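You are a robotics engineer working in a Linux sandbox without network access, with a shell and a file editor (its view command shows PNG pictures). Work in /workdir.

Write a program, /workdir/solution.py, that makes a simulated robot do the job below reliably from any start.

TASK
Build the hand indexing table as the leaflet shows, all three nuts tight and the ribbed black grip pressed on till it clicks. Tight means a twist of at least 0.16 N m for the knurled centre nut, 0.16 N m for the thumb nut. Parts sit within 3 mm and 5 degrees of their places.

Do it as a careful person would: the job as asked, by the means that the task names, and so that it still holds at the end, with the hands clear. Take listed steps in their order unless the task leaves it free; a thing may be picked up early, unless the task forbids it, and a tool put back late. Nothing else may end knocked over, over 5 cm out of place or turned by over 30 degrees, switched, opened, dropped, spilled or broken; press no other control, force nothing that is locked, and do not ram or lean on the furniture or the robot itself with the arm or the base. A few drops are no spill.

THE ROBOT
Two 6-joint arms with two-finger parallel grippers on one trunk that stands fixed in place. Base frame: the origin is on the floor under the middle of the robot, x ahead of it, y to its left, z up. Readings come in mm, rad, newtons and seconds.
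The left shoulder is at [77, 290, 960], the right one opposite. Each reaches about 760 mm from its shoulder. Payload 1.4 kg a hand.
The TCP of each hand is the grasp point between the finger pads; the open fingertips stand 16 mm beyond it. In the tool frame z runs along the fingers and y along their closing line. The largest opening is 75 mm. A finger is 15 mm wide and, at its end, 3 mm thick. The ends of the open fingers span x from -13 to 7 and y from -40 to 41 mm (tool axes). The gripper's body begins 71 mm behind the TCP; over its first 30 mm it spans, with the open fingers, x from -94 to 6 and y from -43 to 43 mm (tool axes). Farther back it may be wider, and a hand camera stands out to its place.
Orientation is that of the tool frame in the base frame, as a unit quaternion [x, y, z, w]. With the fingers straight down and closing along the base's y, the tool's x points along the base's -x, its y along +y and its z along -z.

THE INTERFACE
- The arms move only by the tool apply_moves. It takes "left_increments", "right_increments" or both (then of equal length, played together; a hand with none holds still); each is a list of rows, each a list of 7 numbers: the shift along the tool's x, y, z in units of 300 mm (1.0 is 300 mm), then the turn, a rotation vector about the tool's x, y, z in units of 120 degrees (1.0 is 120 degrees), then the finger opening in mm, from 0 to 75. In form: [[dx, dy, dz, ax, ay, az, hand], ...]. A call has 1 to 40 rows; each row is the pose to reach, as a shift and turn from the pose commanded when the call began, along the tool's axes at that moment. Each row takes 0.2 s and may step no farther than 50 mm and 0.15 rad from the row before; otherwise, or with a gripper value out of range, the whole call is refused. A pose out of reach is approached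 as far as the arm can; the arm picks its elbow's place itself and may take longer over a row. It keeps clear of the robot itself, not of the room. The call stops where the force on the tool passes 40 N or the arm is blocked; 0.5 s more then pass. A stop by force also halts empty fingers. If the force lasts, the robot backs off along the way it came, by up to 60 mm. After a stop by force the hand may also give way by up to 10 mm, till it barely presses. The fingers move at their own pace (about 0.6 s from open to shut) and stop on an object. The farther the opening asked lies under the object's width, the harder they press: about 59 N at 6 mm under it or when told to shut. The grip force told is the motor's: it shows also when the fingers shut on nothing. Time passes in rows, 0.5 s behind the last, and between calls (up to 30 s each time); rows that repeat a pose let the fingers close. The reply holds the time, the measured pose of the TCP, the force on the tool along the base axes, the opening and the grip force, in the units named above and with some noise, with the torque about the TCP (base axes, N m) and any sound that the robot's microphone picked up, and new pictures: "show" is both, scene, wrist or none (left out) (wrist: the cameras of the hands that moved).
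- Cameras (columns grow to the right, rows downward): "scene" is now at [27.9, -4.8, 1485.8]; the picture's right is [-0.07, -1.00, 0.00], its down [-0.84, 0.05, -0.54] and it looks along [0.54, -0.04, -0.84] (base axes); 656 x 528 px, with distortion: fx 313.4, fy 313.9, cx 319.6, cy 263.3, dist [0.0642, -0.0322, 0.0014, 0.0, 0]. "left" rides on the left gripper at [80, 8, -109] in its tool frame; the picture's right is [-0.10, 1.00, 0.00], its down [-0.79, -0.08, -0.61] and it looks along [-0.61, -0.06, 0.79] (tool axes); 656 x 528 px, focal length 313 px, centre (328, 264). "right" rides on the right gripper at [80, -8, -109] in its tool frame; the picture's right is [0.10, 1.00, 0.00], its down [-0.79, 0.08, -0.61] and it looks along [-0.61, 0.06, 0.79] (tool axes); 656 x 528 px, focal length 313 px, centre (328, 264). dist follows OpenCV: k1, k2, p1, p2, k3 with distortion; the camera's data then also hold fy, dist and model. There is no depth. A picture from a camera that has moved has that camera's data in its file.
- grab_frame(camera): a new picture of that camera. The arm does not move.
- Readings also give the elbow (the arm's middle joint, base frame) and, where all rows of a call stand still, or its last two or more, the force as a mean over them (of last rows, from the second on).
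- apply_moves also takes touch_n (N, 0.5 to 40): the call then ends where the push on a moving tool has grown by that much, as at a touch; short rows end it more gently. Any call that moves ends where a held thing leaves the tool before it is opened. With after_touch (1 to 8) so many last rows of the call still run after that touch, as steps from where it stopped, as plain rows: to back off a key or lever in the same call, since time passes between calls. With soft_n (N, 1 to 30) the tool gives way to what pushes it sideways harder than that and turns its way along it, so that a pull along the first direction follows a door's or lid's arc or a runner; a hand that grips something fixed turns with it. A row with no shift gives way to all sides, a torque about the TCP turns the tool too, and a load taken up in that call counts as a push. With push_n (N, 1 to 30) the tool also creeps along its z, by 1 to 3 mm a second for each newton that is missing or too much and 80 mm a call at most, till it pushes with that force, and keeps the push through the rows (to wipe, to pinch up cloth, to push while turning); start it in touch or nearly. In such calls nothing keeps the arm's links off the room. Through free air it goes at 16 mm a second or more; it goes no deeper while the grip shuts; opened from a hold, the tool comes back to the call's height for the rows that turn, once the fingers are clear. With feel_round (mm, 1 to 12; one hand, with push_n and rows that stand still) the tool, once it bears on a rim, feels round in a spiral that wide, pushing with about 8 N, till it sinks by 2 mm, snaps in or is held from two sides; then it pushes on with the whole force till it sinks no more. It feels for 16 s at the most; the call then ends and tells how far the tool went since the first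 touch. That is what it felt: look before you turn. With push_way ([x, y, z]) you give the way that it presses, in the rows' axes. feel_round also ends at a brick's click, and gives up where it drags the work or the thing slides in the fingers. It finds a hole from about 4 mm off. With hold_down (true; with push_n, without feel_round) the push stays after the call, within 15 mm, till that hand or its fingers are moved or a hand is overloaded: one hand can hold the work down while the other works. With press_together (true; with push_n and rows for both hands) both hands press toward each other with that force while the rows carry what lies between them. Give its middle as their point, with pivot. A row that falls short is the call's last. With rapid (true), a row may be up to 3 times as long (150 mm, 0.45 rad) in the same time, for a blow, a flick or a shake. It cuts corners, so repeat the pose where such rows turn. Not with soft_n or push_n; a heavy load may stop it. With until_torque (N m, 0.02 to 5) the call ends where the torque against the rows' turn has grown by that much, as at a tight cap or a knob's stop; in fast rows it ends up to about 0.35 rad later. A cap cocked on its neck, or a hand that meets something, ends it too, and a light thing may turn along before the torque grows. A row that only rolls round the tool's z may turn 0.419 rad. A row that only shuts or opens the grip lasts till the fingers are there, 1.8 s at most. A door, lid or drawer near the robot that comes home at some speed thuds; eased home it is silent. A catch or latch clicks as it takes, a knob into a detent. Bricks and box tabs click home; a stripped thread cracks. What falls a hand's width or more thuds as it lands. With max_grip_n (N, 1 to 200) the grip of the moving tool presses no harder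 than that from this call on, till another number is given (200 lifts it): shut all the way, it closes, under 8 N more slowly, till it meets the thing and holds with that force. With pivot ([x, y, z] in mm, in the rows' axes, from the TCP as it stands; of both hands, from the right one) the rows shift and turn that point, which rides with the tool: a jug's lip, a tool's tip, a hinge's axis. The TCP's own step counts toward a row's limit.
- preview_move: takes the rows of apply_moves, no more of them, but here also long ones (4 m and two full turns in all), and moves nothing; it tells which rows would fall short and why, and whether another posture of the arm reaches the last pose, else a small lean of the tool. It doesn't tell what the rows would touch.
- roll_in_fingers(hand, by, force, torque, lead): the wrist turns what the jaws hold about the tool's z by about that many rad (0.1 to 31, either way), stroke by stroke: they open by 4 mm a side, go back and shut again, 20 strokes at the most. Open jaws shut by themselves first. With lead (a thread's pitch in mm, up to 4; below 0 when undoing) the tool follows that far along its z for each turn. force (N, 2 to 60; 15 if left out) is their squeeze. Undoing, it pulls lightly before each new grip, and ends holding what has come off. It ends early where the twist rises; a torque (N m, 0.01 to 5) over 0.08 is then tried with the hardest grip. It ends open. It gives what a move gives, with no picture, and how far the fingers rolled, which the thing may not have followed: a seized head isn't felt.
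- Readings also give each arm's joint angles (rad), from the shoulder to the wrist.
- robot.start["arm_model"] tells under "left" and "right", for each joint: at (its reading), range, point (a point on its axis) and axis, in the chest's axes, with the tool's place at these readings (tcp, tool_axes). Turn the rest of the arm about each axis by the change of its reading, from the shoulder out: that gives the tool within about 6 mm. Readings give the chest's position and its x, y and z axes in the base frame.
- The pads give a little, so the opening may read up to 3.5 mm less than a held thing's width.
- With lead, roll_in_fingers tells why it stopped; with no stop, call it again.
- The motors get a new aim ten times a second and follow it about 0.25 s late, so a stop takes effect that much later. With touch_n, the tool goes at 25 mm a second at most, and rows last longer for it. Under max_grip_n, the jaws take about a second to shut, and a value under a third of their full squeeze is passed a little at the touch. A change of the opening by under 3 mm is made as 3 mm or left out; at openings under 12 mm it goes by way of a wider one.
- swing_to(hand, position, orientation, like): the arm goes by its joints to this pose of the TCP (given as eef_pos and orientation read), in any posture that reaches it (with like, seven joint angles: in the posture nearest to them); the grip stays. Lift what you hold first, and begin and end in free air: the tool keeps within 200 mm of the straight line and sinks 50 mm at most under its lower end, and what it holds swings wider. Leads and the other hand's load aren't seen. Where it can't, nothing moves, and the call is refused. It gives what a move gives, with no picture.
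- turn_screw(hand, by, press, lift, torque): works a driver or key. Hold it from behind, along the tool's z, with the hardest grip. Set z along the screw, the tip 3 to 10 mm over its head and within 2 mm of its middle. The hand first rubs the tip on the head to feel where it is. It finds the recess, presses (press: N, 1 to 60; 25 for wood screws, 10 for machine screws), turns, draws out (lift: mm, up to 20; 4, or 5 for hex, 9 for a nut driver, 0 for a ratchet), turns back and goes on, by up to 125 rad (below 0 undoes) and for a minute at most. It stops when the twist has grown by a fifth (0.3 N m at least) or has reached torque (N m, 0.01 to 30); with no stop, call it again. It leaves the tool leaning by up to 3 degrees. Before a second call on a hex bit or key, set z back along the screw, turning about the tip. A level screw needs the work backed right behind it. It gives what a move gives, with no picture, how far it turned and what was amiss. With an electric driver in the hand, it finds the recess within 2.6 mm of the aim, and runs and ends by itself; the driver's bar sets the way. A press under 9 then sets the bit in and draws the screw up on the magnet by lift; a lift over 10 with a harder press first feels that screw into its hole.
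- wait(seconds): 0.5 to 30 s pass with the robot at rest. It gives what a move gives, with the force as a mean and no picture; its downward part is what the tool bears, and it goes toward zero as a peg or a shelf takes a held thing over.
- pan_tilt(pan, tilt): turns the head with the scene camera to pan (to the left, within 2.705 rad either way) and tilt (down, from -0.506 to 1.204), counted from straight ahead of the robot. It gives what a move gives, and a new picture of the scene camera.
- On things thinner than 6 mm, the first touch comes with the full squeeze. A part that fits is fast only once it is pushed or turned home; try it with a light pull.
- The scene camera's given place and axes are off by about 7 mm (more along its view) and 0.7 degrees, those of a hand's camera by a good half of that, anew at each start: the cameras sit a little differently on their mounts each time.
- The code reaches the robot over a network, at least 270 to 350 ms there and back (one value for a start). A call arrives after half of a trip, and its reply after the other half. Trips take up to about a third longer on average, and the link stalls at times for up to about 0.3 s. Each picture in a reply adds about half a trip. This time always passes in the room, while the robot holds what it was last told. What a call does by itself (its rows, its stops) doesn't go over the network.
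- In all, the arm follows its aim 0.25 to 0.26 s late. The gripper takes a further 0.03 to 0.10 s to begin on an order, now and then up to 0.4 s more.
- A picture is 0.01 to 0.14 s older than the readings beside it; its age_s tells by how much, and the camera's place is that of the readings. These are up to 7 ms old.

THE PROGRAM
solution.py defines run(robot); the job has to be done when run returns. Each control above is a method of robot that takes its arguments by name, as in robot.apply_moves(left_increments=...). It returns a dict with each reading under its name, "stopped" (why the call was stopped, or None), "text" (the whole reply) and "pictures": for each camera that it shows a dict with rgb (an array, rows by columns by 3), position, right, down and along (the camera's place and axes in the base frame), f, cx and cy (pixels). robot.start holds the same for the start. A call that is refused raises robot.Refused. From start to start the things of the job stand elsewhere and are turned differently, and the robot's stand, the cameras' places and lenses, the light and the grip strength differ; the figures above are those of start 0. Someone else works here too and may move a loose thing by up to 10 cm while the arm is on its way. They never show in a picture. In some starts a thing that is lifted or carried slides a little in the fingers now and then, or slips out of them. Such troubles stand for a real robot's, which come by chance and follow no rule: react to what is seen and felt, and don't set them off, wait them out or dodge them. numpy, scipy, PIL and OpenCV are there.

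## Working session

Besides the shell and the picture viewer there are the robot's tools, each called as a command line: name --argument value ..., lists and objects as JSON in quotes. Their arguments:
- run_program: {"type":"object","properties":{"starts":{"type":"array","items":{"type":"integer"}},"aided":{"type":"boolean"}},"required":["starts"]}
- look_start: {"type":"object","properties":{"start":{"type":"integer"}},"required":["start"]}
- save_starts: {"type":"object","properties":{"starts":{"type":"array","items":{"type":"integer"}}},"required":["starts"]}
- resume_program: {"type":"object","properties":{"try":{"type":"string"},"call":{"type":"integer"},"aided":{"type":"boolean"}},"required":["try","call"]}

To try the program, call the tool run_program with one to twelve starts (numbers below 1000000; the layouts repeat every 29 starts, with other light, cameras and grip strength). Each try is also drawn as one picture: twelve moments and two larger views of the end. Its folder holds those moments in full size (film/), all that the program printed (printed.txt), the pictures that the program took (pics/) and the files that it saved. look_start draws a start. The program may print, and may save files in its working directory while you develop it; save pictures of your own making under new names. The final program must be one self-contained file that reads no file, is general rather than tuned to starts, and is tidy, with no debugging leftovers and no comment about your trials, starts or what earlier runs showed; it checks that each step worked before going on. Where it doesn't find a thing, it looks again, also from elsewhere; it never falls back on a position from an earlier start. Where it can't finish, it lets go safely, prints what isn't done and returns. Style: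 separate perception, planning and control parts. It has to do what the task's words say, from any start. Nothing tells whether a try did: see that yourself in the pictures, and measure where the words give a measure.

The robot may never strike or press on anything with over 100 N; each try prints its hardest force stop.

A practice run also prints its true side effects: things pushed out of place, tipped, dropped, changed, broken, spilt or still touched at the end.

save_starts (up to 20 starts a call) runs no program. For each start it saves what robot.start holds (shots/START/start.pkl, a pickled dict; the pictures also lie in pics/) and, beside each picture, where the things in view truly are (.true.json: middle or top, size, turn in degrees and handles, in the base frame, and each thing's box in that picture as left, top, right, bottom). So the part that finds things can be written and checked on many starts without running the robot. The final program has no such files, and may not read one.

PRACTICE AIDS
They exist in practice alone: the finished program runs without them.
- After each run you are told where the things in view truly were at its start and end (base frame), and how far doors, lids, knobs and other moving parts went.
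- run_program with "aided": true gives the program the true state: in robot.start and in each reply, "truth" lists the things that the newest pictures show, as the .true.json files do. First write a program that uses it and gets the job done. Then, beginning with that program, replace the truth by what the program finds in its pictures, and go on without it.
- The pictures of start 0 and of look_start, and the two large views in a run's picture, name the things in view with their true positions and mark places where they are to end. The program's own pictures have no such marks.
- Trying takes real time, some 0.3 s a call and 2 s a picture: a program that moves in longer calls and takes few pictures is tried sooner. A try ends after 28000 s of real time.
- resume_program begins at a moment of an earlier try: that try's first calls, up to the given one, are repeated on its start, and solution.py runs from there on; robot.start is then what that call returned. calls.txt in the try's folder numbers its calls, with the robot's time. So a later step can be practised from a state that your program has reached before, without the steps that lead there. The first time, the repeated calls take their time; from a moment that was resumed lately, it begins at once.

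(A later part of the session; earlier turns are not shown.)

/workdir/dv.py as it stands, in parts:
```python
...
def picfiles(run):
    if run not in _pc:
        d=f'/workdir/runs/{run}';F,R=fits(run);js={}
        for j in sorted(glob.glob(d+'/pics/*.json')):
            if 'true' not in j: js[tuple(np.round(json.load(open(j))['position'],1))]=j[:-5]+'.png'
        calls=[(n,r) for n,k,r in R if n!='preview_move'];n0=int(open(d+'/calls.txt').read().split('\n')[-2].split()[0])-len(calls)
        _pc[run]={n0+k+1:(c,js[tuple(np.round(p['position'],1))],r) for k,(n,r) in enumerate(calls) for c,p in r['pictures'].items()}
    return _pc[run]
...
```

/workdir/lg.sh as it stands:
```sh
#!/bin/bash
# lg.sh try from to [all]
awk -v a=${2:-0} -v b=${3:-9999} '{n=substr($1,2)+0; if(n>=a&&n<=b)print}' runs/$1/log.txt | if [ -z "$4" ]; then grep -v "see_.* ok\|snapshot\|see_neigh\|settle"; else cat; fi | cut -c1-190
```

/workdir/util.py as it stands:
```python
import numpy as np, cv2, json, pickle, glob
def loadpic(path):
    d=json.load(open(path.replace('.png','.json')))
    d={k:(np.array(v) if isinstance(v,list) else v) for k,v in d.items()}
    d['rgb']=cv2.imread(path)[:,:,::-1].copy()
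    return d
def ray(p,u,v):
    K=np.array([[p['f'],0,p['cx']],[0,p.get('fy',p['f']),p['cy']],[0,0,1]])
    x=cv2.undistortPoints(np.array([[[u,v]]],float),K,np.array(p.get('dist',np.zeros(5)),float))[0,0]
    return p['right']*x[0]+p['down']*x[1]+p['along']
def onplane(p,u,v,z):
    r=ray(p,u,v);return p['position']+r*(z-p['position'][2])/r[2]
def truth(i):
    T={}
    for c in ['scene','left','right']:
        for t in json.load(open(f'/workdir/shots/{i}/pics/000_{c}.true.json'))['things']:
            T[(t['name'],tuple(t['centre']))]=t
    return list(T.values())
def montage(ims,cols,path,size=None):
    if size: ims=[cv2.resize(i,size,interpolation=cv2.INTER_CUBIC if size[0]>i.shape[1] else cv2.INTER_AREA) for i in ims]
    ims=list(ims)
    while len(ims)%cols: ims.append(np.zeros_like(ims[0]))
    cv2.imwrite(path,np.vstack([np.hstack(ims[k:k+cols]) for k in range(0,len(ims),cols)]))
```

run_program --starts '[4,6,8,9,12,16,18,19,20]'

```text
start 4: the program ran to its end; ended at 80 s after 25 calls; force stops 0; side effects: none; picture: runs/027_start4/film.png
truly, at the start (base frame, mm): thrust bearing middle [640.0, 121.0, 748.0], turned 72.0 degrees; worm wheel middle [331.0, 130.0, 755.0], turned 137.0 degrees; slotted face plate middle [478.0, 300.0, 753.0], turned -57.0 degrees; worm shaft middle [634.0, -93.0, 760.0], turned 27.0 degrees; half shell middle [657.0, -269.0, 748.0], turned 8.0 degrees; saddle clamp middle [455.0, 15.0, 748.0], turned 71.0 degrees; half shell middle [472.0, -59.0, 748.0], turned -17.0 degrees; saddle clamp middle [587.0, 223.0, 748.0], turned 77.0 degrees; thumb nut middle [546.0, -144.0, 747.0], turned 108.0 degrees; thumb nut middle [545.0, -231.0, 747.0], turned -158.0 degrees; knurled centre nut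 middle [346.0, 286.0, 747.0], turned -35.0 degrees; ribbed hand grip middle [442.0, -193.0, 764.0], turned -73.0 degrees; knob holder middle [442.0, -194.0, 744.0], turned -73.0 degrees; sample gear middle [455.0, -338.0, 749.0], turned -90.0 degrees; brown sample mailer left inner wall middle [450.0, -437.0, 741.0], turned to 0.0 degrees (shut 90.0, open 0.0); brown sample mailer left wall top middle [450.0, -470.0, 741.0], turned to 0.0 degrees (shut 90.0, open 0.0)
truly, at the end (base frame, mm): thrust bearing middle [640.0, 121.0, 748.0], turned 72.0 degrees; worm wheel middle [331.0, 130.0, 755.0], turned 137.0 degrees; slotted face plate middle [478.0, 300.0, 753.0], turned -57.0 degrees; worm shaft middle [634.0, -93.0, 760.0], turned 27.0 degrees; half shell middle [657.0, -269.0, 748.0], turned 8.0 degrees; saddle clamp middle [455.0, 15.0, 748.0], turned 71.0 degrees; half shell middle [472.0, -59.0, 748.0], turned -17.0 degrees; saddle clamp middle [587.0, 223.0, 748.0], turned 77.0 degrees; thumb nut middle [546.0, -144.0, 747.0], turned 108.0 degrees; thumb nut middle [545.0, -231.0, 747.0], turned -158.0 degrees; knurled centre nut middle [346.0, 286.0, 747.0], turned -35.0 degrees; ribbed hand grip middle [442.0, -193.0, 764.0], turned -73.0 degrees; brown sample mailer left front ear middle [365.0, -513.0, 741.0], turned to -0.0 degrees (shut 90.0, open 0.0); brown sample mailer left inner wall middle [450.0, -437.0, 741.0], turned to 0.0 degrees (shut 90.0, open 0.0); brown sample mailer left wall top middle [450.0, -470.0, 741.0], turned to 0.0 degrees (shut 90.0, open 0.0); brown sample mailer left outer wall middle [450.0, -504.0, 741.0], turned to -0.0 degrees (shut 90.0, open 0.0)
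truly, parts that move: brown sample mailer left inner wall turns from 90 (shut) to 0 (open) degrees: 0 at the start, 0 to 0 on the way, 0 at the end; brown sample mailer left wall top turns from 90 (shut) to 0 (open) degrees: 0 at the start, 0 to 0 on the way, 0 at the end; brown sample mailer left front ear turns from 90 (shut) to 0 (open) degrees: -0 at the start, -0 to -0 on the way, -0 at the end; brown sample mailer left outer wall turns from 90 (shut) to 0 (open) degrees: -0 at the start, -0 to -0 on the way, -0 at the end
thrust bearing: there is no way to take it
thrust bearing: there is no way to take it
thrust bearing: there is no way to take it
thrust bearing: there is no way to take it
thrust bearing: there is no way to take it
thrust bearing: there is no way to take it
thrust bearing: there is no way to take it
Not fitted: thrust bearing, worm wheel, half shell, half shell, worm shaft, saddle clamp, saddle clamp, thumb nut, thumb nut, hand grip, face plate, centre nut

start 6: the program ran to its end; ended at 223 s after 74 calls; force stops 0; side effects: none; picture: runs/027_start6/film.png
truly, at the start (base frame, mm): thrust bearing middle [384.0, -12.0, 748.0], turned -23.0 degrees; worm wheel middle [580.0, 349.0, 755.0], turned 12.0 degrees; slotted face plate middle [531.0, 186.0, 753.0], turned 168.0 degrees; worm shaft middle [517.0, -106.0, 760.0], turned -3.0 degrees; half shell middle [678.0, -38.0, 748.0], turned -1.0 degrees; saddle clamp middle [404.0, 50.0, 748.0], turned -114.0 degrees; half shell middle [632.0, 84.0, 748.0], turned -34.0 degrees; saddle clamp middle [347.0, 141.0, 748.0], turned -111.0 degrees; thumb nut middle [391.0, -293.0, 747.0], turned -36.0 degrees; thumb nut middle [445.0, 4.0, 747.0], turned 178.0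 degrees; knurled centre nut middle [330.0, 231.0, 747.0], turned -11.0 degrees; ribbed hand grip middle [440.0, -139.0, 764.0], turned -103.0 degrees; knob holder middle [439.0, -139.0, 744.0], turned -103.0 degrees; worm holder middle [518.0, -96.0, 751.0], turned -96.0 degrees; sample gear middle [455.0, -388.0, 749.0], turned -90.0 degrees
truly, at the end (base frame, mm): thrust bearing middle [555.0, 73.0, 762.0], turned -4.0 degrees; worm wheel middle [555.0, 73.0, 786.0], turned -15.0 degrees; slotted face plate middle [531.0, 186.0, 753.0], turned 168.0 degrees; worm shaft middle [517.0, -106.0, 760.0], turned -3.0 degrees; half shell middle [678.0, -38.0, 748.0], turned -1.0 degrees; saddle clamp middle [404.0, 50.0, 748.0], turned -114.0 degrees; half shell middle [632.0, 84.0, 748.0], turned -34.0 degrees; saddle clamp middle [347.0, 141.0, 748.0], turned -111.0 degrees; thumb nut middle [391.0, -293.0, 747.0], turned -36.0 degrees; thumb nut middle [445.0, 4.0, 747.0], turned 178.0 degrees; knurled centre nut middle [330.0, 231.0, 747.0], turned -11.0 degrees; ribbed hand grip middle [440.0, -139.0, 764.0], turned -103.0 degrees; brown sample mailer left front ear middle [364.0, -563.0, 741.0], turned to -0.0 degrees (shut 90.0, open 0.0); sample gear middle [455.0, -388.0, 749.0], turned -90.0 degrees; brown sample mailer left inner wall middle [450.0, -487.0, 741.0], turned to 0.0 degrees (shut 90.0, open 0.0); brown sample mailer left wall top middle [450.0, -520.0, 741.0], turned to 0.0 degrees (shut 90.0, open 0.0)
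truly, parts that move: brown sample mailer left front ear turns from 90 (shut) to 0 (open) degrees: -0 at the start, -0 to -0 on the way, -0 at the end; brown sample mailer left inner wall turns from 90 (shut) to 0 (open) degrees: 0 at the start, 0 to 0 on the way, 0 at the end; brown sample mailer left wall top turns from 90 (shut) to 0 (open) degrees: 0 at the start, 0 to 0 on the way, 0 at the end
half shell: there is no way to take it
half shell: there is no way to take it
half shell: there is no way to take it
half shell: there is no way to take it
half shell: there is no way to take it
half shell: there is no way to take it
half shell: there is no way to take it
Not fitted: half shell, half shell, worm shaft, saddle clamp, saddle clamp, thumb nut, thumb nut, hand grip, face plate, centre nut

start 8: the program ran to its end; ended at 276 s after 98 calls; force stops 0; side effects: none; picture: runs/027_start8/film.png
truly, at the start (base frame, mm): thrust bearing middle [394.0, 73.0, 748.0], turned -180.0 degrees; worm wheel middle [364.0, 265.0, 755.0], turned 66.0 degrees; slotted face plate middle [558.0, 153.0, 753.0], turned -167.0 degrees; worm shaft middle [562.0, -192.0, 760.0], turned 5.0 degrees; half shell middle [324.0, -23.0, 748.0], turned -30.0 degrees; saddle clamp middle [384.0, 170.0, 748.0], turned -42.0 degrees; half shell middle [577.0, 31.0, 748.0], turned 65.0 degrees; saddle clamp middle [345.0, -414.0, 748.0], turned 41.0 degrees; thumb nut middle [365.0, -299.0, 747.0], turned 28.0 degrees; thumb nut middle [307.0, -98.0, 747.0], turned -161.0 degrees; knurled centre nut middle [585.0, -60.0, 747.0], turned 76.0 degrees; ribbed hand grip middle [407.0, -218.0, 764.0], turned -55.0 degrees; knob holder middle [408.0, -219.0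, 744.0], turned -55.0 degrees; worm holder middle [561.0, -182.0, 751.0], turned -88.0 degrees; sample gear middle [405.0, -488.0, 749.0], turned -90.0 degrees
truly, at the end (base frame, mm): thrust bearing middle [505.0, -27.0, 762.0], turned 159.0 degrees; worm wheel middle [505.0, -27.0, 786.0], turned 148.0 degrees; slotted face plate middle [558.0, 153.0, 753.0], turned -167.0 degrees; worm shaft middle [562.0, -192.0, 760.0], turned 5.0 degrees; half shell middle [461.0, -71.0, 769.0], turned -90.0 degrees; saddle clamp middle [384.0, 170.0, 748.0], turned -42.0 degrees; half shell middle [577.0, 31.0, 748.0], turned 65.0 degrees; saddle clamp middle [345.0, -414.0, 748.0], turned 41.0 degrees; thumb nut middle [365.0, -299.0, 747.0], turned 28.0 degrees; thumb nut middle [307.0, -98.0, 747.0], turned -161.0 degrees; knurled centre nut middle [585.0, -60.0, 747.0], turned 76.0 degrees; ribbed hand grip middle [407.0, -218.0, 764.0], turned -55.0 degrees; sample gear middle [405.0, -488.0, 749.0], turned -90.0 degrees; brown sample mailer left inner wall middle [400.0, -587.0, 741.0], turned to 0.0 degrees (shut 90.0, open 0.0); brown sample mailer left wall top middle [400.0, -620.0, 741.0], turned to 0.0 degrees (shut 90.0, open 0.0); brown sample mailer left front ear middle [315.0, -663.0, 741.0], turned to -0.0 degrees (shut 90.0, open 0.0)
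truly, parts that move: brown sample mailer left inner wall turns from 90 (shut) to 0 (open) degrees: 0 at the start, 0 to 0 on the way, 0 at the end; brown sample mailer left wall top turns from 90 (shut) to 0 (open) degrees: 0 at the start, 0 to 0 on the way, 0 at the end; brown sample mailer left front ear turns from 90 (shut) to 0 (open) degrees: -0 at the start, -0 to -0 on the way, -0 at the end
half shell: as it truly lies, it can't be taken in the way that was planned
half shell: there is no way to take it
half shell: there is no way to take it
half shell: there is no way to take it
half shell: there is no way to take it
half shell: there is no way to take it
half shell: there is no way to take it
Not fitted: half shell, worm shaft, saddle clamp, saddle clamp, thumb nut, thumb nut, hand grip, face plate, centre nut

start 9: the program ran to its end; ended at 1045 s after 370 calls; force stops 0; side effects: none; picture: runs/027_start9/film.png
truly, at the start (base frame, mm): thrust bearing middle [375.0, -157.0, 748.0], turned -104.0 degrees; worm wheel middle [367.0, 318.0, 755.0], turned 116.0 degrees; slotted face plate middle [512.0, 232.0, 753.0], turned 31.0 degrees; worm shaft middle [552.0, -137.0, 760.0], turned -1.0 degrees; half shell middle [372.0, 104.0, 748.0], turned -82.0 degrees; saddle clamp middle [285.0, -87.0, 748.0], turned -38.0 degrees; half shell middle [336.0, -246.0, 748.0], turned 131.0 degrees; saddle clamp middle [556.0, -339.0, 748.0], turned 173.0 degrees; thumb nut middle [347.0, -365.0, 747.0], turned -137.0 degrees; thumb nut middle [352.0, 23.0, 747.0], turned 43.0 degrees; knurled centre nut middle [581.0, 27.0, 747.0], turned -83.0 degrees; ribbed hand grip middle [451.0, -220.0, 764.0], turned -96.0 degrees; knob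 holder middle [451.0, -221.0, 744.0], turned -96.0 degrees; sample gear middle [405.0, -388.0, 749.0], turned -90.0 degrees; worm holder middle [552.0, -127.0, 751.0], turned -94.0 degrees; brown sample mailer left inner wall middle [400.0, -487.0, 741.0], turned to 0.0 degrees (shut 90.0, open 0.0)
truly, at the end (base frame, mm): thrust bearing middle [505.0, 73.0, 762.0], turned -75.0 degrees; worm wheel middle [505.0, 73.0, 786.0], turned -174.0 degrees; slotted face plate middle [505.0, 73.0, 814.0], turned -180.0 degrees; worm shaft middle [461.0, 64.0, 777.0], turned 0.0 degrees; half shell middle [461.0, 117.0, 769.0], turned -90.0 degrees; saddle clamp middle [461.0, 117.0, 785.0], turned 90.0 degrees; half shell middle [461.0, 29.0, 769.0], turned 90.0 degrees; saddle clamp middle [461.0, 29.0, 785.0], turned -90.0 degrees; thumb nut middle [444.0, 29.0, 800.0], turned 31.0 degrees; thumb nut middle [444.0, 117.0, 800.0], turned -176.0 degrees; knurled centre nut middle [581.0, 27.0, 747.0], turned -83.0 degrees; ribbed hand grip middle [461.0, 1.0, 777.0], turned 0.0 degrees; sample gear middle [405.0, -388.0, 749.0], turned -90.0 degrees; brown sample mailer left front ear middle [315.0, -563.0, 741.0], turned to -0.0 degrees (shut 90.0, open 0.0); brown sample mailer left inner wall middle [400.0, -487.0, 741.0], turned to 0.0 degrees (shut 90.0, open 0.0); brown sample mailer left wall top middle [400.0, -520.0, 741.0], turned to 0.0 degrees (shut 90.0, open 0.0)
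truly, parts that move: brown sample mailer left inner wall turns from 90 (shut) to 0 (open) degrees: 0 at the start, 0 to 0 on the way, 0 at the end; brown sample mailer left front ear turns from 90 (shut) to 0 (open) degrees: -0 at the start, -0 to -0 on the way, -0 at the end; brown sample mailer left wall top turns from 90 (shut) to 0 (open) degrees: 0 at the start, 0 to 0 on the way, 0 at the end
centre nut: there is no way to take it
centre nut: there is no way to take it
centre nut: there is no way to take it
centre nut: there is no way to take it
centre nut: there is no way to take it
centre nut: there is no way to take it
centre nut: there is no way to take it
Not fitted: centre nut

start 12: the program ran to its end; ended at 477 s after 194 calls; force stops 0; side effects: none; picture: runs/027_start12/film.png
truly, at the start (base frame, mm): thrust bearing middle [372.0, 303.0, 748.0], turned -79.0 degrees; worm wheel middle [382.0, 401.0, 755.0], turned 151.0 degrees; slotted face plate middle [572.0, 398.0, 753.0], turned 180.0 degrees; worm shaft middle [625.0, 6.0, 760.0], turned 18.0 degrees; half shell middle [385.0, 222.0, 748.0], turned -155.0 degrees; saddle clamp middle [761.0, -100.0, 748.0], turned 66.0 degrees; half shell middle [400.0, -177.0, 748.0], turned -91.0 degrees; saddle clamp middle [535.0, 2.0, 748.0], turned -41.0 degrees; thumb nut middle [443.0, 162.0, 747.0], turned 100.0 degrees; thumb nut middle [528.0, 63.0, 747.0], turned -60.0 degrees; knurled centre nut middle [579.0, 286.0, 747.0], turned -19.0 degrees; ribbed hand grip middle [458.0, -10.0, 764.0], turned -84.0 degrees; brown sample mailer left front ear middle [365.0, -463.0, 741.0], turned to -0.0 degrees (shut 90.0, open 0.0); brown sample mailer left wall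 top middle [450.0, -420.0, 741.0], turned to 0.0 degrees (shut 90.0, open 0.0); brown sample mailer left outer wall middle [450.0, -454.0, 741.0], turned to -0.0 degrees (shut 90.0, open 0.0); brown sample mailer front wall middle [363.0, -583.0, 741.0], turned to 0.0 degrees (shut 90.0, open 0.0)
truly, at the end (base frame, mm): thrust bearing middle [555.0, 173.0, 762.0], turned 41.0 degrees; worm wheel middle [555.0, 173.0, 786.0], turned -125.0 degrees; slotted face plate middle [572.0, 398.0, 753.0], turned 180.0 degrees; worm shaft middle [511.0, 164.0, 777.0], turned -180.0 degrees; half shell middle [511.0, 217.0, 769.0], turned -90.0 degrees; saddle clamp middle [761.0, -100.0, 748.0], turned 66.0 degrees; half shell middle [511.0, 129.0, 769.0], turned -90.0 degrees; saddle clamp middle [511.0, 129.0, 785.0], turned -90.0 degrees; thumb nut middle [443.0, 162.0, 747.0], turned 100.0 degrees; thumb nut middle [528.0, 63.0, 747.0], turned -60.0 degrees; knurled centre nut middle [579.0, 286.0, 747.0], turned -19.0 degrees; ribbed hand grip middle [458.0, -10.0, 764.0], turned -84.0 degrees; brown sample mailer left front ear middle [365.0, -463.0, 741.0], turned to -0.0 degrees (shut 90.0, open 0.0); brown sample mailer front wall middle [363.0, -583.0, 741.0], turned to 0.0 degrees (shut 90.0, open 0.0); brown sample mailer left outer wall middle [450.0, -454.0, 741.0], turned to -0.0 degrees (shut 90.0, open 0.0); brown sample mailer left wall top middle [450.0, -420.0, 741.0], turned to 0.0 degrees (shut 90.0, open 0.0)
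truly, parts that move: brown sample mailer left front ear turns from 90 (shut) to 0 (open) degrees: -0 at the start, -0 to -0 on the way, -0 at the end; brown sample mailer left wall top turns from 90 (shut) to 0 (open) degrees: 0 at the start, 0 to 0 on the way, 0 at the end; brown sample mailer left outer wall turns from 90 (shut) to 0 (open) degrees: -0 at the start, -0 to -0 on the way, -0 at the end; brown sample mailer front wall turns from 90 (shut) to 0 (open) degrees: 0 at the start, 0 to 0 on the way, 0 at the end; brown sample mailer left inner wall turns from 90 (shut) to 0 (open) degrees: 0 at the start, 0 to 0 on the way, 0 at the end
worm shaft: it doesn't lie as it did a moment ago
saddle clamp: there is no way to take it
saddle clamp: there is no way to take it
saddle clamp: there is no way to take it
saddle clamp: there is no way to take it
saddle clamp: there is no way to take it
saddle clamp: there is no way to take it
saddle clamp: there is no way to take it
Not fitted: saddle clamp, thumb nut, thumb nut, hand grip, face plate, centre nut

start 16: the program ran to its end; ended at 1242 s after 448 calls; force stops 0; side effects: none; picture: runs/027_start16/film.png
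truly, at the start (base frame, mm): thrust bearing middle [602.0, 110.0, 748.0], turned -173.0 degrees; worm wheel middle [547.0, 349.0, 755.0], turned 30.0 degrees; slotted face plate middle [457.0, 224.0, 753.0], turned -21.0 degrees; worm shaft middle [569.0, -128.0, 760.0], turned 8.0 degrees; half shell middle [345.0, 134.0, 748.0], turned 179.0 degrees; saddle clamp middle [539.0, -15.0, 748.0], turned 129.0 degrees; half shell middle [268.0, -119.0, 748.0], turned 2.0 degrees; saddle clamp middle [455.0, -316.0, 748.0], turned -126.0 degrees; thumb nut middle [393.0, 53.0, 747.0], turned 100.0 degrees; thumb nut middle [340.0, -40.0, 747.0], turned -40.0 degrees; knurled centre nut middle [336.0, 41.0, 747.0], turned -4.0 degrees; ribbed hand grip middle [399.0, -214.0, 764.0], turned -116.0 degrees; knob holder middle [399.0, -214.0, 744.0], turned -116.0 degrees; sample gear middle [405.0, -388.0, 749.0], turned -90.0 degrees; worm holder middle [568.0, -118.0, 751.0], turned -84.0 degrees; brown sample mailer left inner wall middle [400.0, -487.0, 741.0], turned to 0.0 degrees (shut 90.0, open 0.0)
truly, at the end (base frame, mm): thrust bearing middle [505.0, 73.0, 762.0], turned 178.0 degrees; worm wheel middle [505.0, 73.0, 786.0], turned -1.0 degrees; slotted face plate middle [505.0, 73.0, 814.0], turned -180.0 degrees; worm shaft middle [461.0, 64.0, 777.0], turned 0.0 degrees; half shell middle [461.0, 117.0, 769.0], turned -90.0 degrees; saddle clamp middle [461.0, 117.0, 785.0], turned 89.0 degrees; half shell middle [461.0, 29.0, 769.0], turned -90.0 degrees; saddle clamp middle [461.0, 29.0, 785.0], turned -89.0 degrees; thumb nut middle [444.0, 117.0, 800.0], turned -137.0 degrees; thumb nut middle [444.0, 29.0, 800.0], turned 106.0 degrees; knurled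 centre nut middle [505.0, 73.0, 834.0], turned -76.0 degrees; ribbed hand grip middle [461.0, 1.0, 777.0], turned 0.0 degrees; brown sample mailer left front ear middle [315.0, -563.0, 741.0], turned to -0.0 degrees (shut 90.0, open 0.0); sample gear middle [397.0, -384.0, 749.0], turned -81.0 degrees; brown sample mailer left inner wall middle [400.0, -487.0, 741.0], turned to 0.0 degrees (shut 90.0, open 0.0); brown sample mailer left wall top middle [400.0, -520.0, 741.0], turned to 0.0 degrees (shut 90.0, open 0.0)
truly, parts that move: brown sample mailer left inner wall turns from 90 (shut) to 0 (open) degrees: 0 at the start, 0 to 0 on the way, 0 at the end; brown sample mailer left front ear turns from 90 (shut) to 0 (open) degrees: -0 at the start, -0 to -0 on the way, -0 at the end; brown sample mailer left wall top turns from 90 (shut) to 0 (open) degrees: 0 at the start, 0 to 0 on the way, 0 at the end; brown sample mailer left outer wall turns from 90 (shut) to 0 (open) degrees: -0 at the start, -0 to -0 on the way, -0 at the end; brown sample mailer left back ear turns from 90 (shut) to 0 (open) degrees: 0 at the start, 0 to 0 on the way, 0 at the end
saddle clamp: the fingers closed to 12.0 mm instead of 48
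The table is built.

start 18: the program ran to its end; ended at 499 s after 205 calls; force stops 0; side effects: none; picture: runs/027_start18/film.png
truly, at the start (base frame, mm): thrust bearing middle [356.0, 104.0, 748.0], turned 73.0 degrees; worm wheel middle [338.0, 238.0, 755.0], turned -157.0 degrees; slotted face plate middle [578.0, 327.0, 753.0], turned -173.0 degrees; worm shaft middle [452.0, -168.0, 760.0], turned -7.0 degrees; half shell middle [601.0, -112.0, 748.0], turned -158.0 degrees; saddle clamp middle [395.0, -98.0, 748.0], turned -18.0 degrees; half shell middle [477.0, 115.0, 748.0], turned -148.0 degrees; saddle clamp middle [466.0, -47.0, 748.0], turned -97.0 degrees; thumb nut middle [291.0, -105.0, 747.0], turned 30.0 degrees; thumb nut middle [530.0, -50.0, 747.0], turned 26.0 degrees; knurled centre nut middle [556.0, 193.0, 747.0], turned 14.0 degrees; ribbed hand grip middle [455.0, -293.0, 764.0], turned -105.0 degrees; sample gear middle [405.0, -438.0, 749.0], turned -90.0 degrees; brown sample mailer left inner wall middle [400.0, -537.0, 741.0], turned to 0.0 degrees (shut 90.0, open 0.0); brown sample mailer left front ear middle [314.0, -613.0, 741.0], turned to -0.0 degrees (shut 90.0, open 0.0); brown sample mailer left wall top middle [400.0, -570.0, 741.0], turned to 0.0 degrees (shut 90.0, open 0.0)
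truly, at the end (base frame, mm): thrust bearing middle [505.0, 23.0, 762.0], turned 86.0 degrees; worm wheel middle [505.0, 23.0, 786.0], turned -70.0 degrees; slotted face plate middle [578.0, 327.0, 753.0], turned -173.0 degrees; worm shaft middle [462.0, 14.0, 777.0], turned 0.0 degrees; half shell middle [462.0, -21.0, 769.0], turned -90.0 degrees; saddle clamp middle [461.0, -21.0, 785.0], turned 90.0 degrees; half shell middle [462.0, 67.0, 769.0], turned -90.0 degrees; saddle clamp middle [466.0, -47.0, 748.0], turned -97.0 degrees; thumb nut middle [291.0, -105.0, 747.0], turned 30.0 degrees; thumb nut middle [530.0, -50.0, 747.0], turned 26.0 degrees; knurled centre nut middle [556.0, 193.0, 747.0], turned 14.0 degrees; ribbed hand grip middle [455.0, -293.0, 764.0], turned -105.0 degrees; sample gear middle [405.0, -438.0, 749.0], turned -90.0 degrees; brown sample mailer left inner wall middle [400.0, -537.0, 741.0], turned to 0.0 degrees (shut 90.0, open 0.0); brown sample mailer left front ear middle [314.0, -613.0, 741.0], turned to -0.0 degrees (shut 90.0, open 0.0); brown sample mailer left wall top middle [400.0, -570.0, 741.0], turned to 0.0 degrees (shut 90.0, open 0.0)
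truly, parts that move: brown sample mailer left inner wall turns from 90 (shut) to 0 (open) degrees: 0 at the start, 0 to 0 on the way, 0 at the end; brown sample mailer left front ear turns from 90 (shut) to 0 (open) degrees: -0 at the start, -0 to -0 on the way, -0 at the end; brown sample mailer left wall top turns from 90 (shut) to 0 (open) degrees: 0 at the start, 0 to 0 on the way, 0 at the end
worm wheel: the left arm stopped: stopped in row 5 (left hand): the held thing left the tool; the commanded pose is now the measured one
half shell: as it truly lies, it can't be taken in the way that was planned
saddle clamp: there is no way to take it
saddle clamp: there is no way to take it
saddle clamp: there is no way to take it
saddle clamp: there is no way to take it
saddle clamp: there is no way to take it
saddle clamp: there is no way to take it
saddle clamp: there is no way to take it
Not fitted: saddle clamp, thumb nut, thumb nut, hand grip, face plate, centre nut

start 19: the program ran to its end; ended at 1122 s after 412 calls; force stops 0; side effects: none; picture: runs/027_start19/film.png
truly, at the start (base frame, mm): thrust bearing middle [422.0, 201.0, 748.0], turned 161.0 degrees; worm wheel middle [349.0, 111.0, 755.0], turned 89.0 degrees; slotted face plate middle [339.0, 324.0, 753.0], turned 27.0 degrees; worm shaft middle [580.0, -77.0, 760.0], turned 3.0 degrees; half shell middle [461.0, -355.0, 748.0], turned -36.0 degrees; saddle clamp middle [354.0, -8.0, 748.0], turned -172.0 degrees; half shell middle [357.0, -129.0, 748.0], turned 64.0 degrees; saddle clamp middle [594.0, -222.0, 748.0], turned 151.0 degrees; thumb nut middle [476.0, -58.0, 747.0], turned -72.0 degrees; thumb nut middle [283.0, -50.0, 747.0], turned -111.0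 degrees; knurled centre nut middle [242.0, 171.0, 747.0], turned -134.0 degrees; ribbed hand grip middle [436.0, -234.0, 764.0], turned -123.0 degrees; knob holder middle [436.0, -235.0, 744.0], turned -123.0 degrees; sample gear middle [355.0, -438.0, 749.0], turned -90.0 degrees; worm holder middle [580.0, -67.0, 751.0], turned -89.0 degrees
truly, at the end (base frame, mm): thrust bearing middle [455.0, 23.0, 762.0], turned 111.0 degrees; worm wheel middle [455.0, 23.0, 786.0], turned -20.0 degrees; slotted face plate middle [455.0, 23.0, 814.0], turned -90.0 degrees; worm shaft middle [411.0, 14.0, 777.0], turned 180.0 degrees; saddle clamp middle [411.0, -21.0, 785.0], turned 90.0 degrees; saddle clamp middle [412.0, 67.0, 785.0], turned -90.0 degrees; thumb nut middle [394.0, 67.0, 800.0], turned -175.0 degrees; thumb nut middle [394.0, -21.0, 800.0], turned -1.0 degrees; knurled centre nut middle [242.0, 171.0, 747.0], turned -134.0 degrees; ribbed hand grip middle [411.0, -49.0, 777.0], turned 0.0 degrees; sample gear middle [355.0, -438.0, 749.0], turned -90.0 degrees; brown sample mailer left inner wall middle [350.0, -537.0, 741.0], turned to 0.0 degrees (shut 90.0, open 0.0); brown sample mailer left wall top middle [350.0, -570.0, 741.0], turned to 0.0 degrees (shut 90.0, open 0.0); brown sample mailer left front ear middle [264.0, -613.0, 741.0], turned to -0.0 degrees (shut 90.0, open 0.0); brown sample mailer left outer wall middle [350.0, -604.0, 741.0], turned to -0.0 degrees (shut 90.0, open 0.0); brown sample mailer left back ear middle [436.0, -613.0, 741.0], turned to 0.0 degrees (shut 90.0, open 0.0)
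truly, parts that move: brown sample mailer left inner wall turns from 90 (shut) to 0 (open) degrees: 0 at the start, 0 to 0 on the way, 0 at the end; brown sample mailer left wall top turns from 90 (shut) to 0 (open) degrees: 0 at the start, 0 to 0 on the way, 0 at the end; brown sample mailer left outer wall turns from 90 (shut) to 0 (open) degrees: -0 at the start, -0 to -0 on the way, -0 at the end; brown sample mailer left front ear turns from 90 (shut) to 0 (open) degrees: -0 at the start, -0 to -0 on the way, -0 at the end; brown sample mailer left back ear turns from 90 (shut) to 0 (open) degrees: 0 at the start, 0 to 0 on the way, 0 at the end
worm shaft: it doesn't lie as it did a moment ago
centre nut: it isn't where it was
centre nut: it isn't to be found
centre nut: it isn't to be found
centre nut: it isn't to be found
centre nut: it isn't to be found
centre nut: it isn't to be found
centre nut: it isn't to be found
Not fitted: centre nut

start 20: the program ran to its end; ended at 1357 s after 483 calls; force stops 0; side effects: wt rest tipped; picture: runs/027_start20/film.png
truly, at the start (base frame, mm): thrust bearing middle [365.0, 280.0, 748.0], turned -2.0 degrees; worm wheel middle [563.0, 178.0, 755.0], turned 18.0 degrees; slotted face plate middle [325.0, 62.0, 753.0], turned -98.0 degrees; worm shaft middle [496.0, -55.0, 760.0], turned 12.0 degrees; half shell middle [465.0, -235.0, 748.0], turned -153.0 degrees; saddle clamp middle [485.0, 196.0, 748.0], turned 160.0 degrees; half shell middle [388.0, -236.0, 748.0], turned -148.0 degrees; saddle clamp middle [409.0, -81.0, 748.0], turned 107.0 degrees; thumb nut middle [584.0, -149.0, 747.0], turned -110.0 degrees; thumb nut middle [410.0, -167.0, 747.0], turned 81.0 degrees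; knurled centre nut middle [382.0, 163.0, 747.0], turned 65.0 degrees; ribbed hand grip middle [531.0, -231.0, 764.0], turned -103.0 degrees; worm holder middle [495.0, -45.0, 751.0], turned -81.0 degrees; sample gear middle [405.0, -388.0, 749.0], turned -90.0 degrees; knob holder middle [530.0, -232.0, 744.0], turned -103.0 degrees; brown sample mailer left inner wall middle [400.0, -487.0, 741.0], turned to 0.0 degrees (shut 90.0, open 0.0)
truly, at the end (base frame, mm): thrust bearing middle [505.0, 73.0, 762.0], turned -76.0 degrees; worm wheel middle [505.0, 73.0, 786.0], turned 9.0 degrees; slotted face plate middle [505.0, 73.0, 814.0], turned -180.0 degrees; worm shaft middle [461.0, 63.0, 777.0], turned 180.0 degrees; half shell middle [462.0, 117.0, 769.0], turned -90.0 degrees; saddle clamp middle [461.0, 29.0, 785.0], turned 90.0 degrees; half shell middle [461.0, 29.0, 769.0], turned -90.0 degrees; saddle clamp middle [461.0, 117.0, 785.0], turned 90.0 degrees; thumb nut middle [444.0, 117.0, 800.0], turned 22.0 degrees; thumb nut middle [444.0, 29.0, 800.0], turned -135.0 degrees; knurled centre nut middle [505.0, 73.0, 834.0], turned -20.0 degrees; ribbed hand grip middle [461.0, 0.0, 777.0], turned -1.0 degrees; brown sample mailer left front ear middle [315.0, -563.0, 741.0], turned to -0.0 degrees (shut 90.0, open 0.0); sample gear middle [405.0, -388.0, 749.0], turned -90.0 degrees; brown sample mailer left inner wall middle [400.0, -487.0, 741.0], turned to 0.0 degrees (shut 90.0, open 0.0); brown sample mailer left wall top middle [400.0, -520.0, 741.0], turned to 0.0 degrees (shut 90.0, open 0.0)
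truly, parts that move: brown sample mailer left inner wall turns from 90 (shut) to 0 (open) degrees: 0 at the start, 0 to 0 on the way, 0 at the end; brown sample mailer left front ear turns from 90 (shut) to 0 (open) degrees: -0 at the start, -0 to -0 on the way, -0 at the end; brown sample mailer left wall top turns from 90 (shut) to 0 (open) degrees: 0 at the start, 0 to 0 on the way, 0 at the end
thrust bearing: it has slid too far in the fingers
The table is built.
```

```bash
cd /workdir; ./lg.sh 027_start20 0 9999 | grep "==\|TROUBLE\|MISS\|apply_moves" | cut -c1-160; echo; ./lg.sh 027_start16 0 9999 | grep -A3 -B6 "TROUBLE" | cut -c1-170; echo; ./lg.sh 027_start19 380 9999 all | grep -v snapshot | head -12 | cut -c1-170; echo; ./lg.sh 027_start18 40 9999 | grep -B2 -A2 "TROUBLE" | head -24 | cut -c1-170
```

```text
[27] == thrust bearing left final lean 20 t 85.1
[36] TROUBLE it has slid too far in the fingers
[45] == thrust bearing left final lean 25 t 130.6
[71] == worm wheel left final lean 15 t 185.6
[99] == half shell right final lean 15 t 249.8
[130] == half shell right final lean 35 t 316.0
[152] == worm shaft left final lean 53 t 370.2
[169] == saddle clamp left final lean 5 t 408.2
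[190] == saddle clamp left final lean 15 t 452.1
[213] == thumb nut right final lean 15 t 505.1
[279] == thumb nut right final lean 30 t 734.4
[357] == hand grip right final lean 15 t 996.9
[391] apply_moves {'heard': 'snap'}
[398] == face plate left final lean 0 t 1091.2
[419] == centre nut left final lean 15 t 1148.3

[138]    feed 0 depth 6.9 aside [ 0.6 -4.4  0. ] f 0.50 off 7.1
[140]    feed 1 depth 1.1 aside [1.9 1.1 0. ] f 0.50 off 0.1
[144]    seat worm shaft -0.09084191872959438
[146] see_part right saddle clamp NO sup [0.11 0.26] n 210 d [-4.64  2.09  0.63 -0.16  0.04  3.27] cam moved [0. 0. 0.] 0.3s
[148] see_part right saddle clamp NO sup [0.1  0.12] n 235 d [-11.81   3.63   1.25   0.09   0.07  -0.6 ] cam moved [0. 0. 0.] 0.3s
[150] == saddle clamp right final lean 15 t 354.7
[156] TROUBLE the fingers closed to 12.0 mm instead of 48
[160] see_base right base NO sup [0.34] n 19 d [-1.3  -0.12 -1.07 -0.1   0.04  0.07] cam moved [0. 0. 0.] 0.3s
[160] == saddle clamp right final lean 20 t 373.3
[175]    feed 0 depth 0.5 aside [ 0.3 -0.4  0. ] f 0.50 off 0.8

[381] see_base left base ok sup [0.62] n 654 d [-0.09 -0.64  0.18  0.02  0.17  0.01] cam moved [-0.3   0.65 -0.04] 0.3s
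[381] see_load left face plate ok sup [0.66 0.66] n 557 d [-0.04  0.06  0.18  0.02  0.01 -0.02] cam moved [0. 0. 0.] 0.3s
[381]    feed 0 depth -0.8 aside [0.2 0.1 0. ] f 0.50 off -0.5
[385] see_base left base ok sup [0.62] n 742 d [ 0.43  0.32 -0.    0.03  0.01  0.07] cam moved [-0.38 -0.23 -0.01] 0.3s
[385] see_seated left face plate ok sup [0.67 0.67 0.67 0.67 0.22 0.19 0.16 0.67] n 721 d [ 0.27 -0.17 -0.74  0.19 -0.23 -0.16] cam moved [0. 0. 0.] 1.2s
[385]    seat face plate -0.1000276248408769
[387] see_base left base ok sup [0.77] n 425 d [ 0.18  1.06 -0.83 -0.01  0.19  0.19] cam moved [-0.02 -0.5   0.27] 0.3s
[387] see_part left centre nut NO sup [0.83] n 164 d [-2.99  0.33  0.04  0.15 -0.01 -3.68] cam moved [0. 0. 0.] 0.2s
[387] see_part left centre nut NO sup [0.83] n 164 d [-2.99  0.33  0.04  0.15 -0.01 -3.68] cam moved [0. 0. 0.] 0.1s
[387] TROUBLE it isn't where it was
[391] see_base left base ok sup [0.62] n 161 d [-2.08  0.29 -1.29  0.01  0.05 -0.04] cam moved [ 1.63 -0.33  0.82] 0.3s
[391] see_part left centre nut NO sup [0.84] n 146 d [-2.47  0.39 -1.09 -0.28 -0.26  0.62] cam moved [0. 0. 0.] 0.2s

[50] == worm wheel left final lean 10 t 128.2
[56] apply_moves {'stopped': 'stopped in row 5 (left hand): the held thing left the tool; the commanded pose is now the measured one'}
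[56] TROUBLE the left arm stopped: stopped in row 5 (left hand): the held thing left the tool; the commanded pose is now the measured one
[63] == worm wheel left final lean 5 t 154.9
[79]    feed 0 depth -0.3 aside [ 0.1 -0.   0. ] f 0.50 off -0.4
--
[116]    feed 0 depth -1.1 aside [-1.6 -0.4  0. ] f 1.05 off 0.5
[120]    seat half shell 0.3031950178702627
[123] TROUBLE as it truly lies, it can't be taken in the way that was planned
[125] == half shell right STAGE lean 25 t 296.3
[140] see_part right saddle clamp NO sup [0.81] n 48 d [-1.71  1.08 -0.42 -0.03  0.06  0.42] cam moved [0. 0. 0.] 0.1s
--
[200]    feed 0 depth 0.5 aside [ 0.3 -0.5  0. ] f 0.50 off 1.0
[204]    seat saddle clamp 1.0491732530488842
[204] TROUBLE there is no way to take it
[204] TROUBLE there is no way to take it
[204] TROUBLE there is no way to take it
[204] TROUBLE there is no way to take it
[204] TROUBLE there is no way to take it
[204] TROUBLE there is no way to take it
[204] TROUBLE there is no way to take it
```

View /workdir/runs/027_start20/film.png

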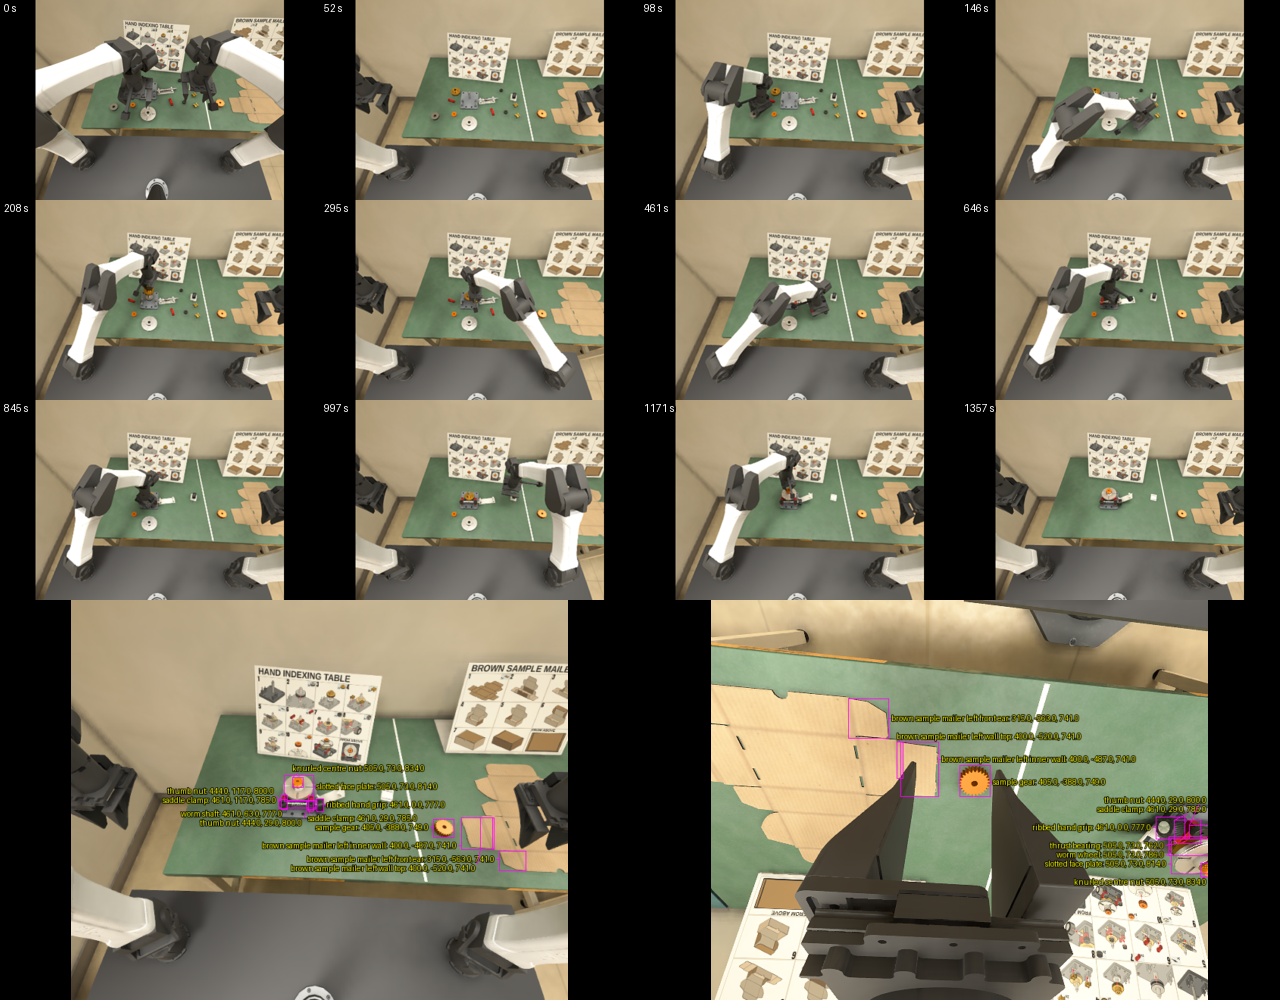

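```bash
cd /workdir; export OMP_NUM_THREADS=1 OPENBLAS_NUM_THREADS=1; cat > pv.py <<'E'
# pv.py run lo hi [cols]: the raw pictures of these calls
from dv import *
run=sys.argv[1];pf=picfiles(run)
ns=[int(x) for x in sys.argv[2].split(',')] if ',' in sys.argv[2] else [n for n in pf if int(sys.argv[2])<=n<=int(sys.argv[3])]
ims=[]
for n in ns:
    n=min(pf,key=lambda k:abs(k-n));im=cv2.imread(pf[n][1]);cv2.putText(im,f'{n} {pf[n][0]}',(5,25),0,.9,(0,0,255),2);ims.append(im)
k=len(ims);cols=1 if k==1 else 2 if k<=4 else 3 if k<=9 else 4;w=min(656,1300//cols)
montage(ims,cols,'m.png',(w,w*528//656));print(ns)
E
./lg.sh 027_start20 357 398 | cut -c1-150; python3 pv.py 027_start20 152,154,161,168,357,366,368,370,374,380,390,396
```

```text
[357] == hand grip right final lean 15 t 996.9
[368]    feed 0 depth 8.1 aside [-0.6  0.   0.2] f 0.50 off 8.4
[371]    feed 0 depth 8.1 aside [ 1.1  0.  -0.3] f 0.50 off 7.7
[373]    feed 1 depth 7.8 aside [-0.1  0.  -0.2] f 0.50 off 7.8
[375]    feed 2 depth 6.5 aside [ 0.4  0.  -1.1] f 0.61 off 5.7
[377]    feed 3 depth 6.1 aside [ 0.6  0.  -0.8] f 0.59 off 5.4
[379]    feed 4 depth 6.1 aside [ 0.7  0.  -0.6] f 0.59 off 5.5
[381]    feed 5 depth 5.9 aside [ 0.3  0.  -0.6] f 0.79 off 5.4
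[383]    feed 6 depth 2.2 aside [ 0.1  0.  -0.9] f 1.04 off 1.6
[391] apply_moves {'heard': 'snap'}
[395]    seat hand grip 1.4127733383930157
[398] == face plate left final lean 0 t 1091.2
[152, 154, 161, 168, 357, 366, 368, 370, 374, 380, 390, 396]
```

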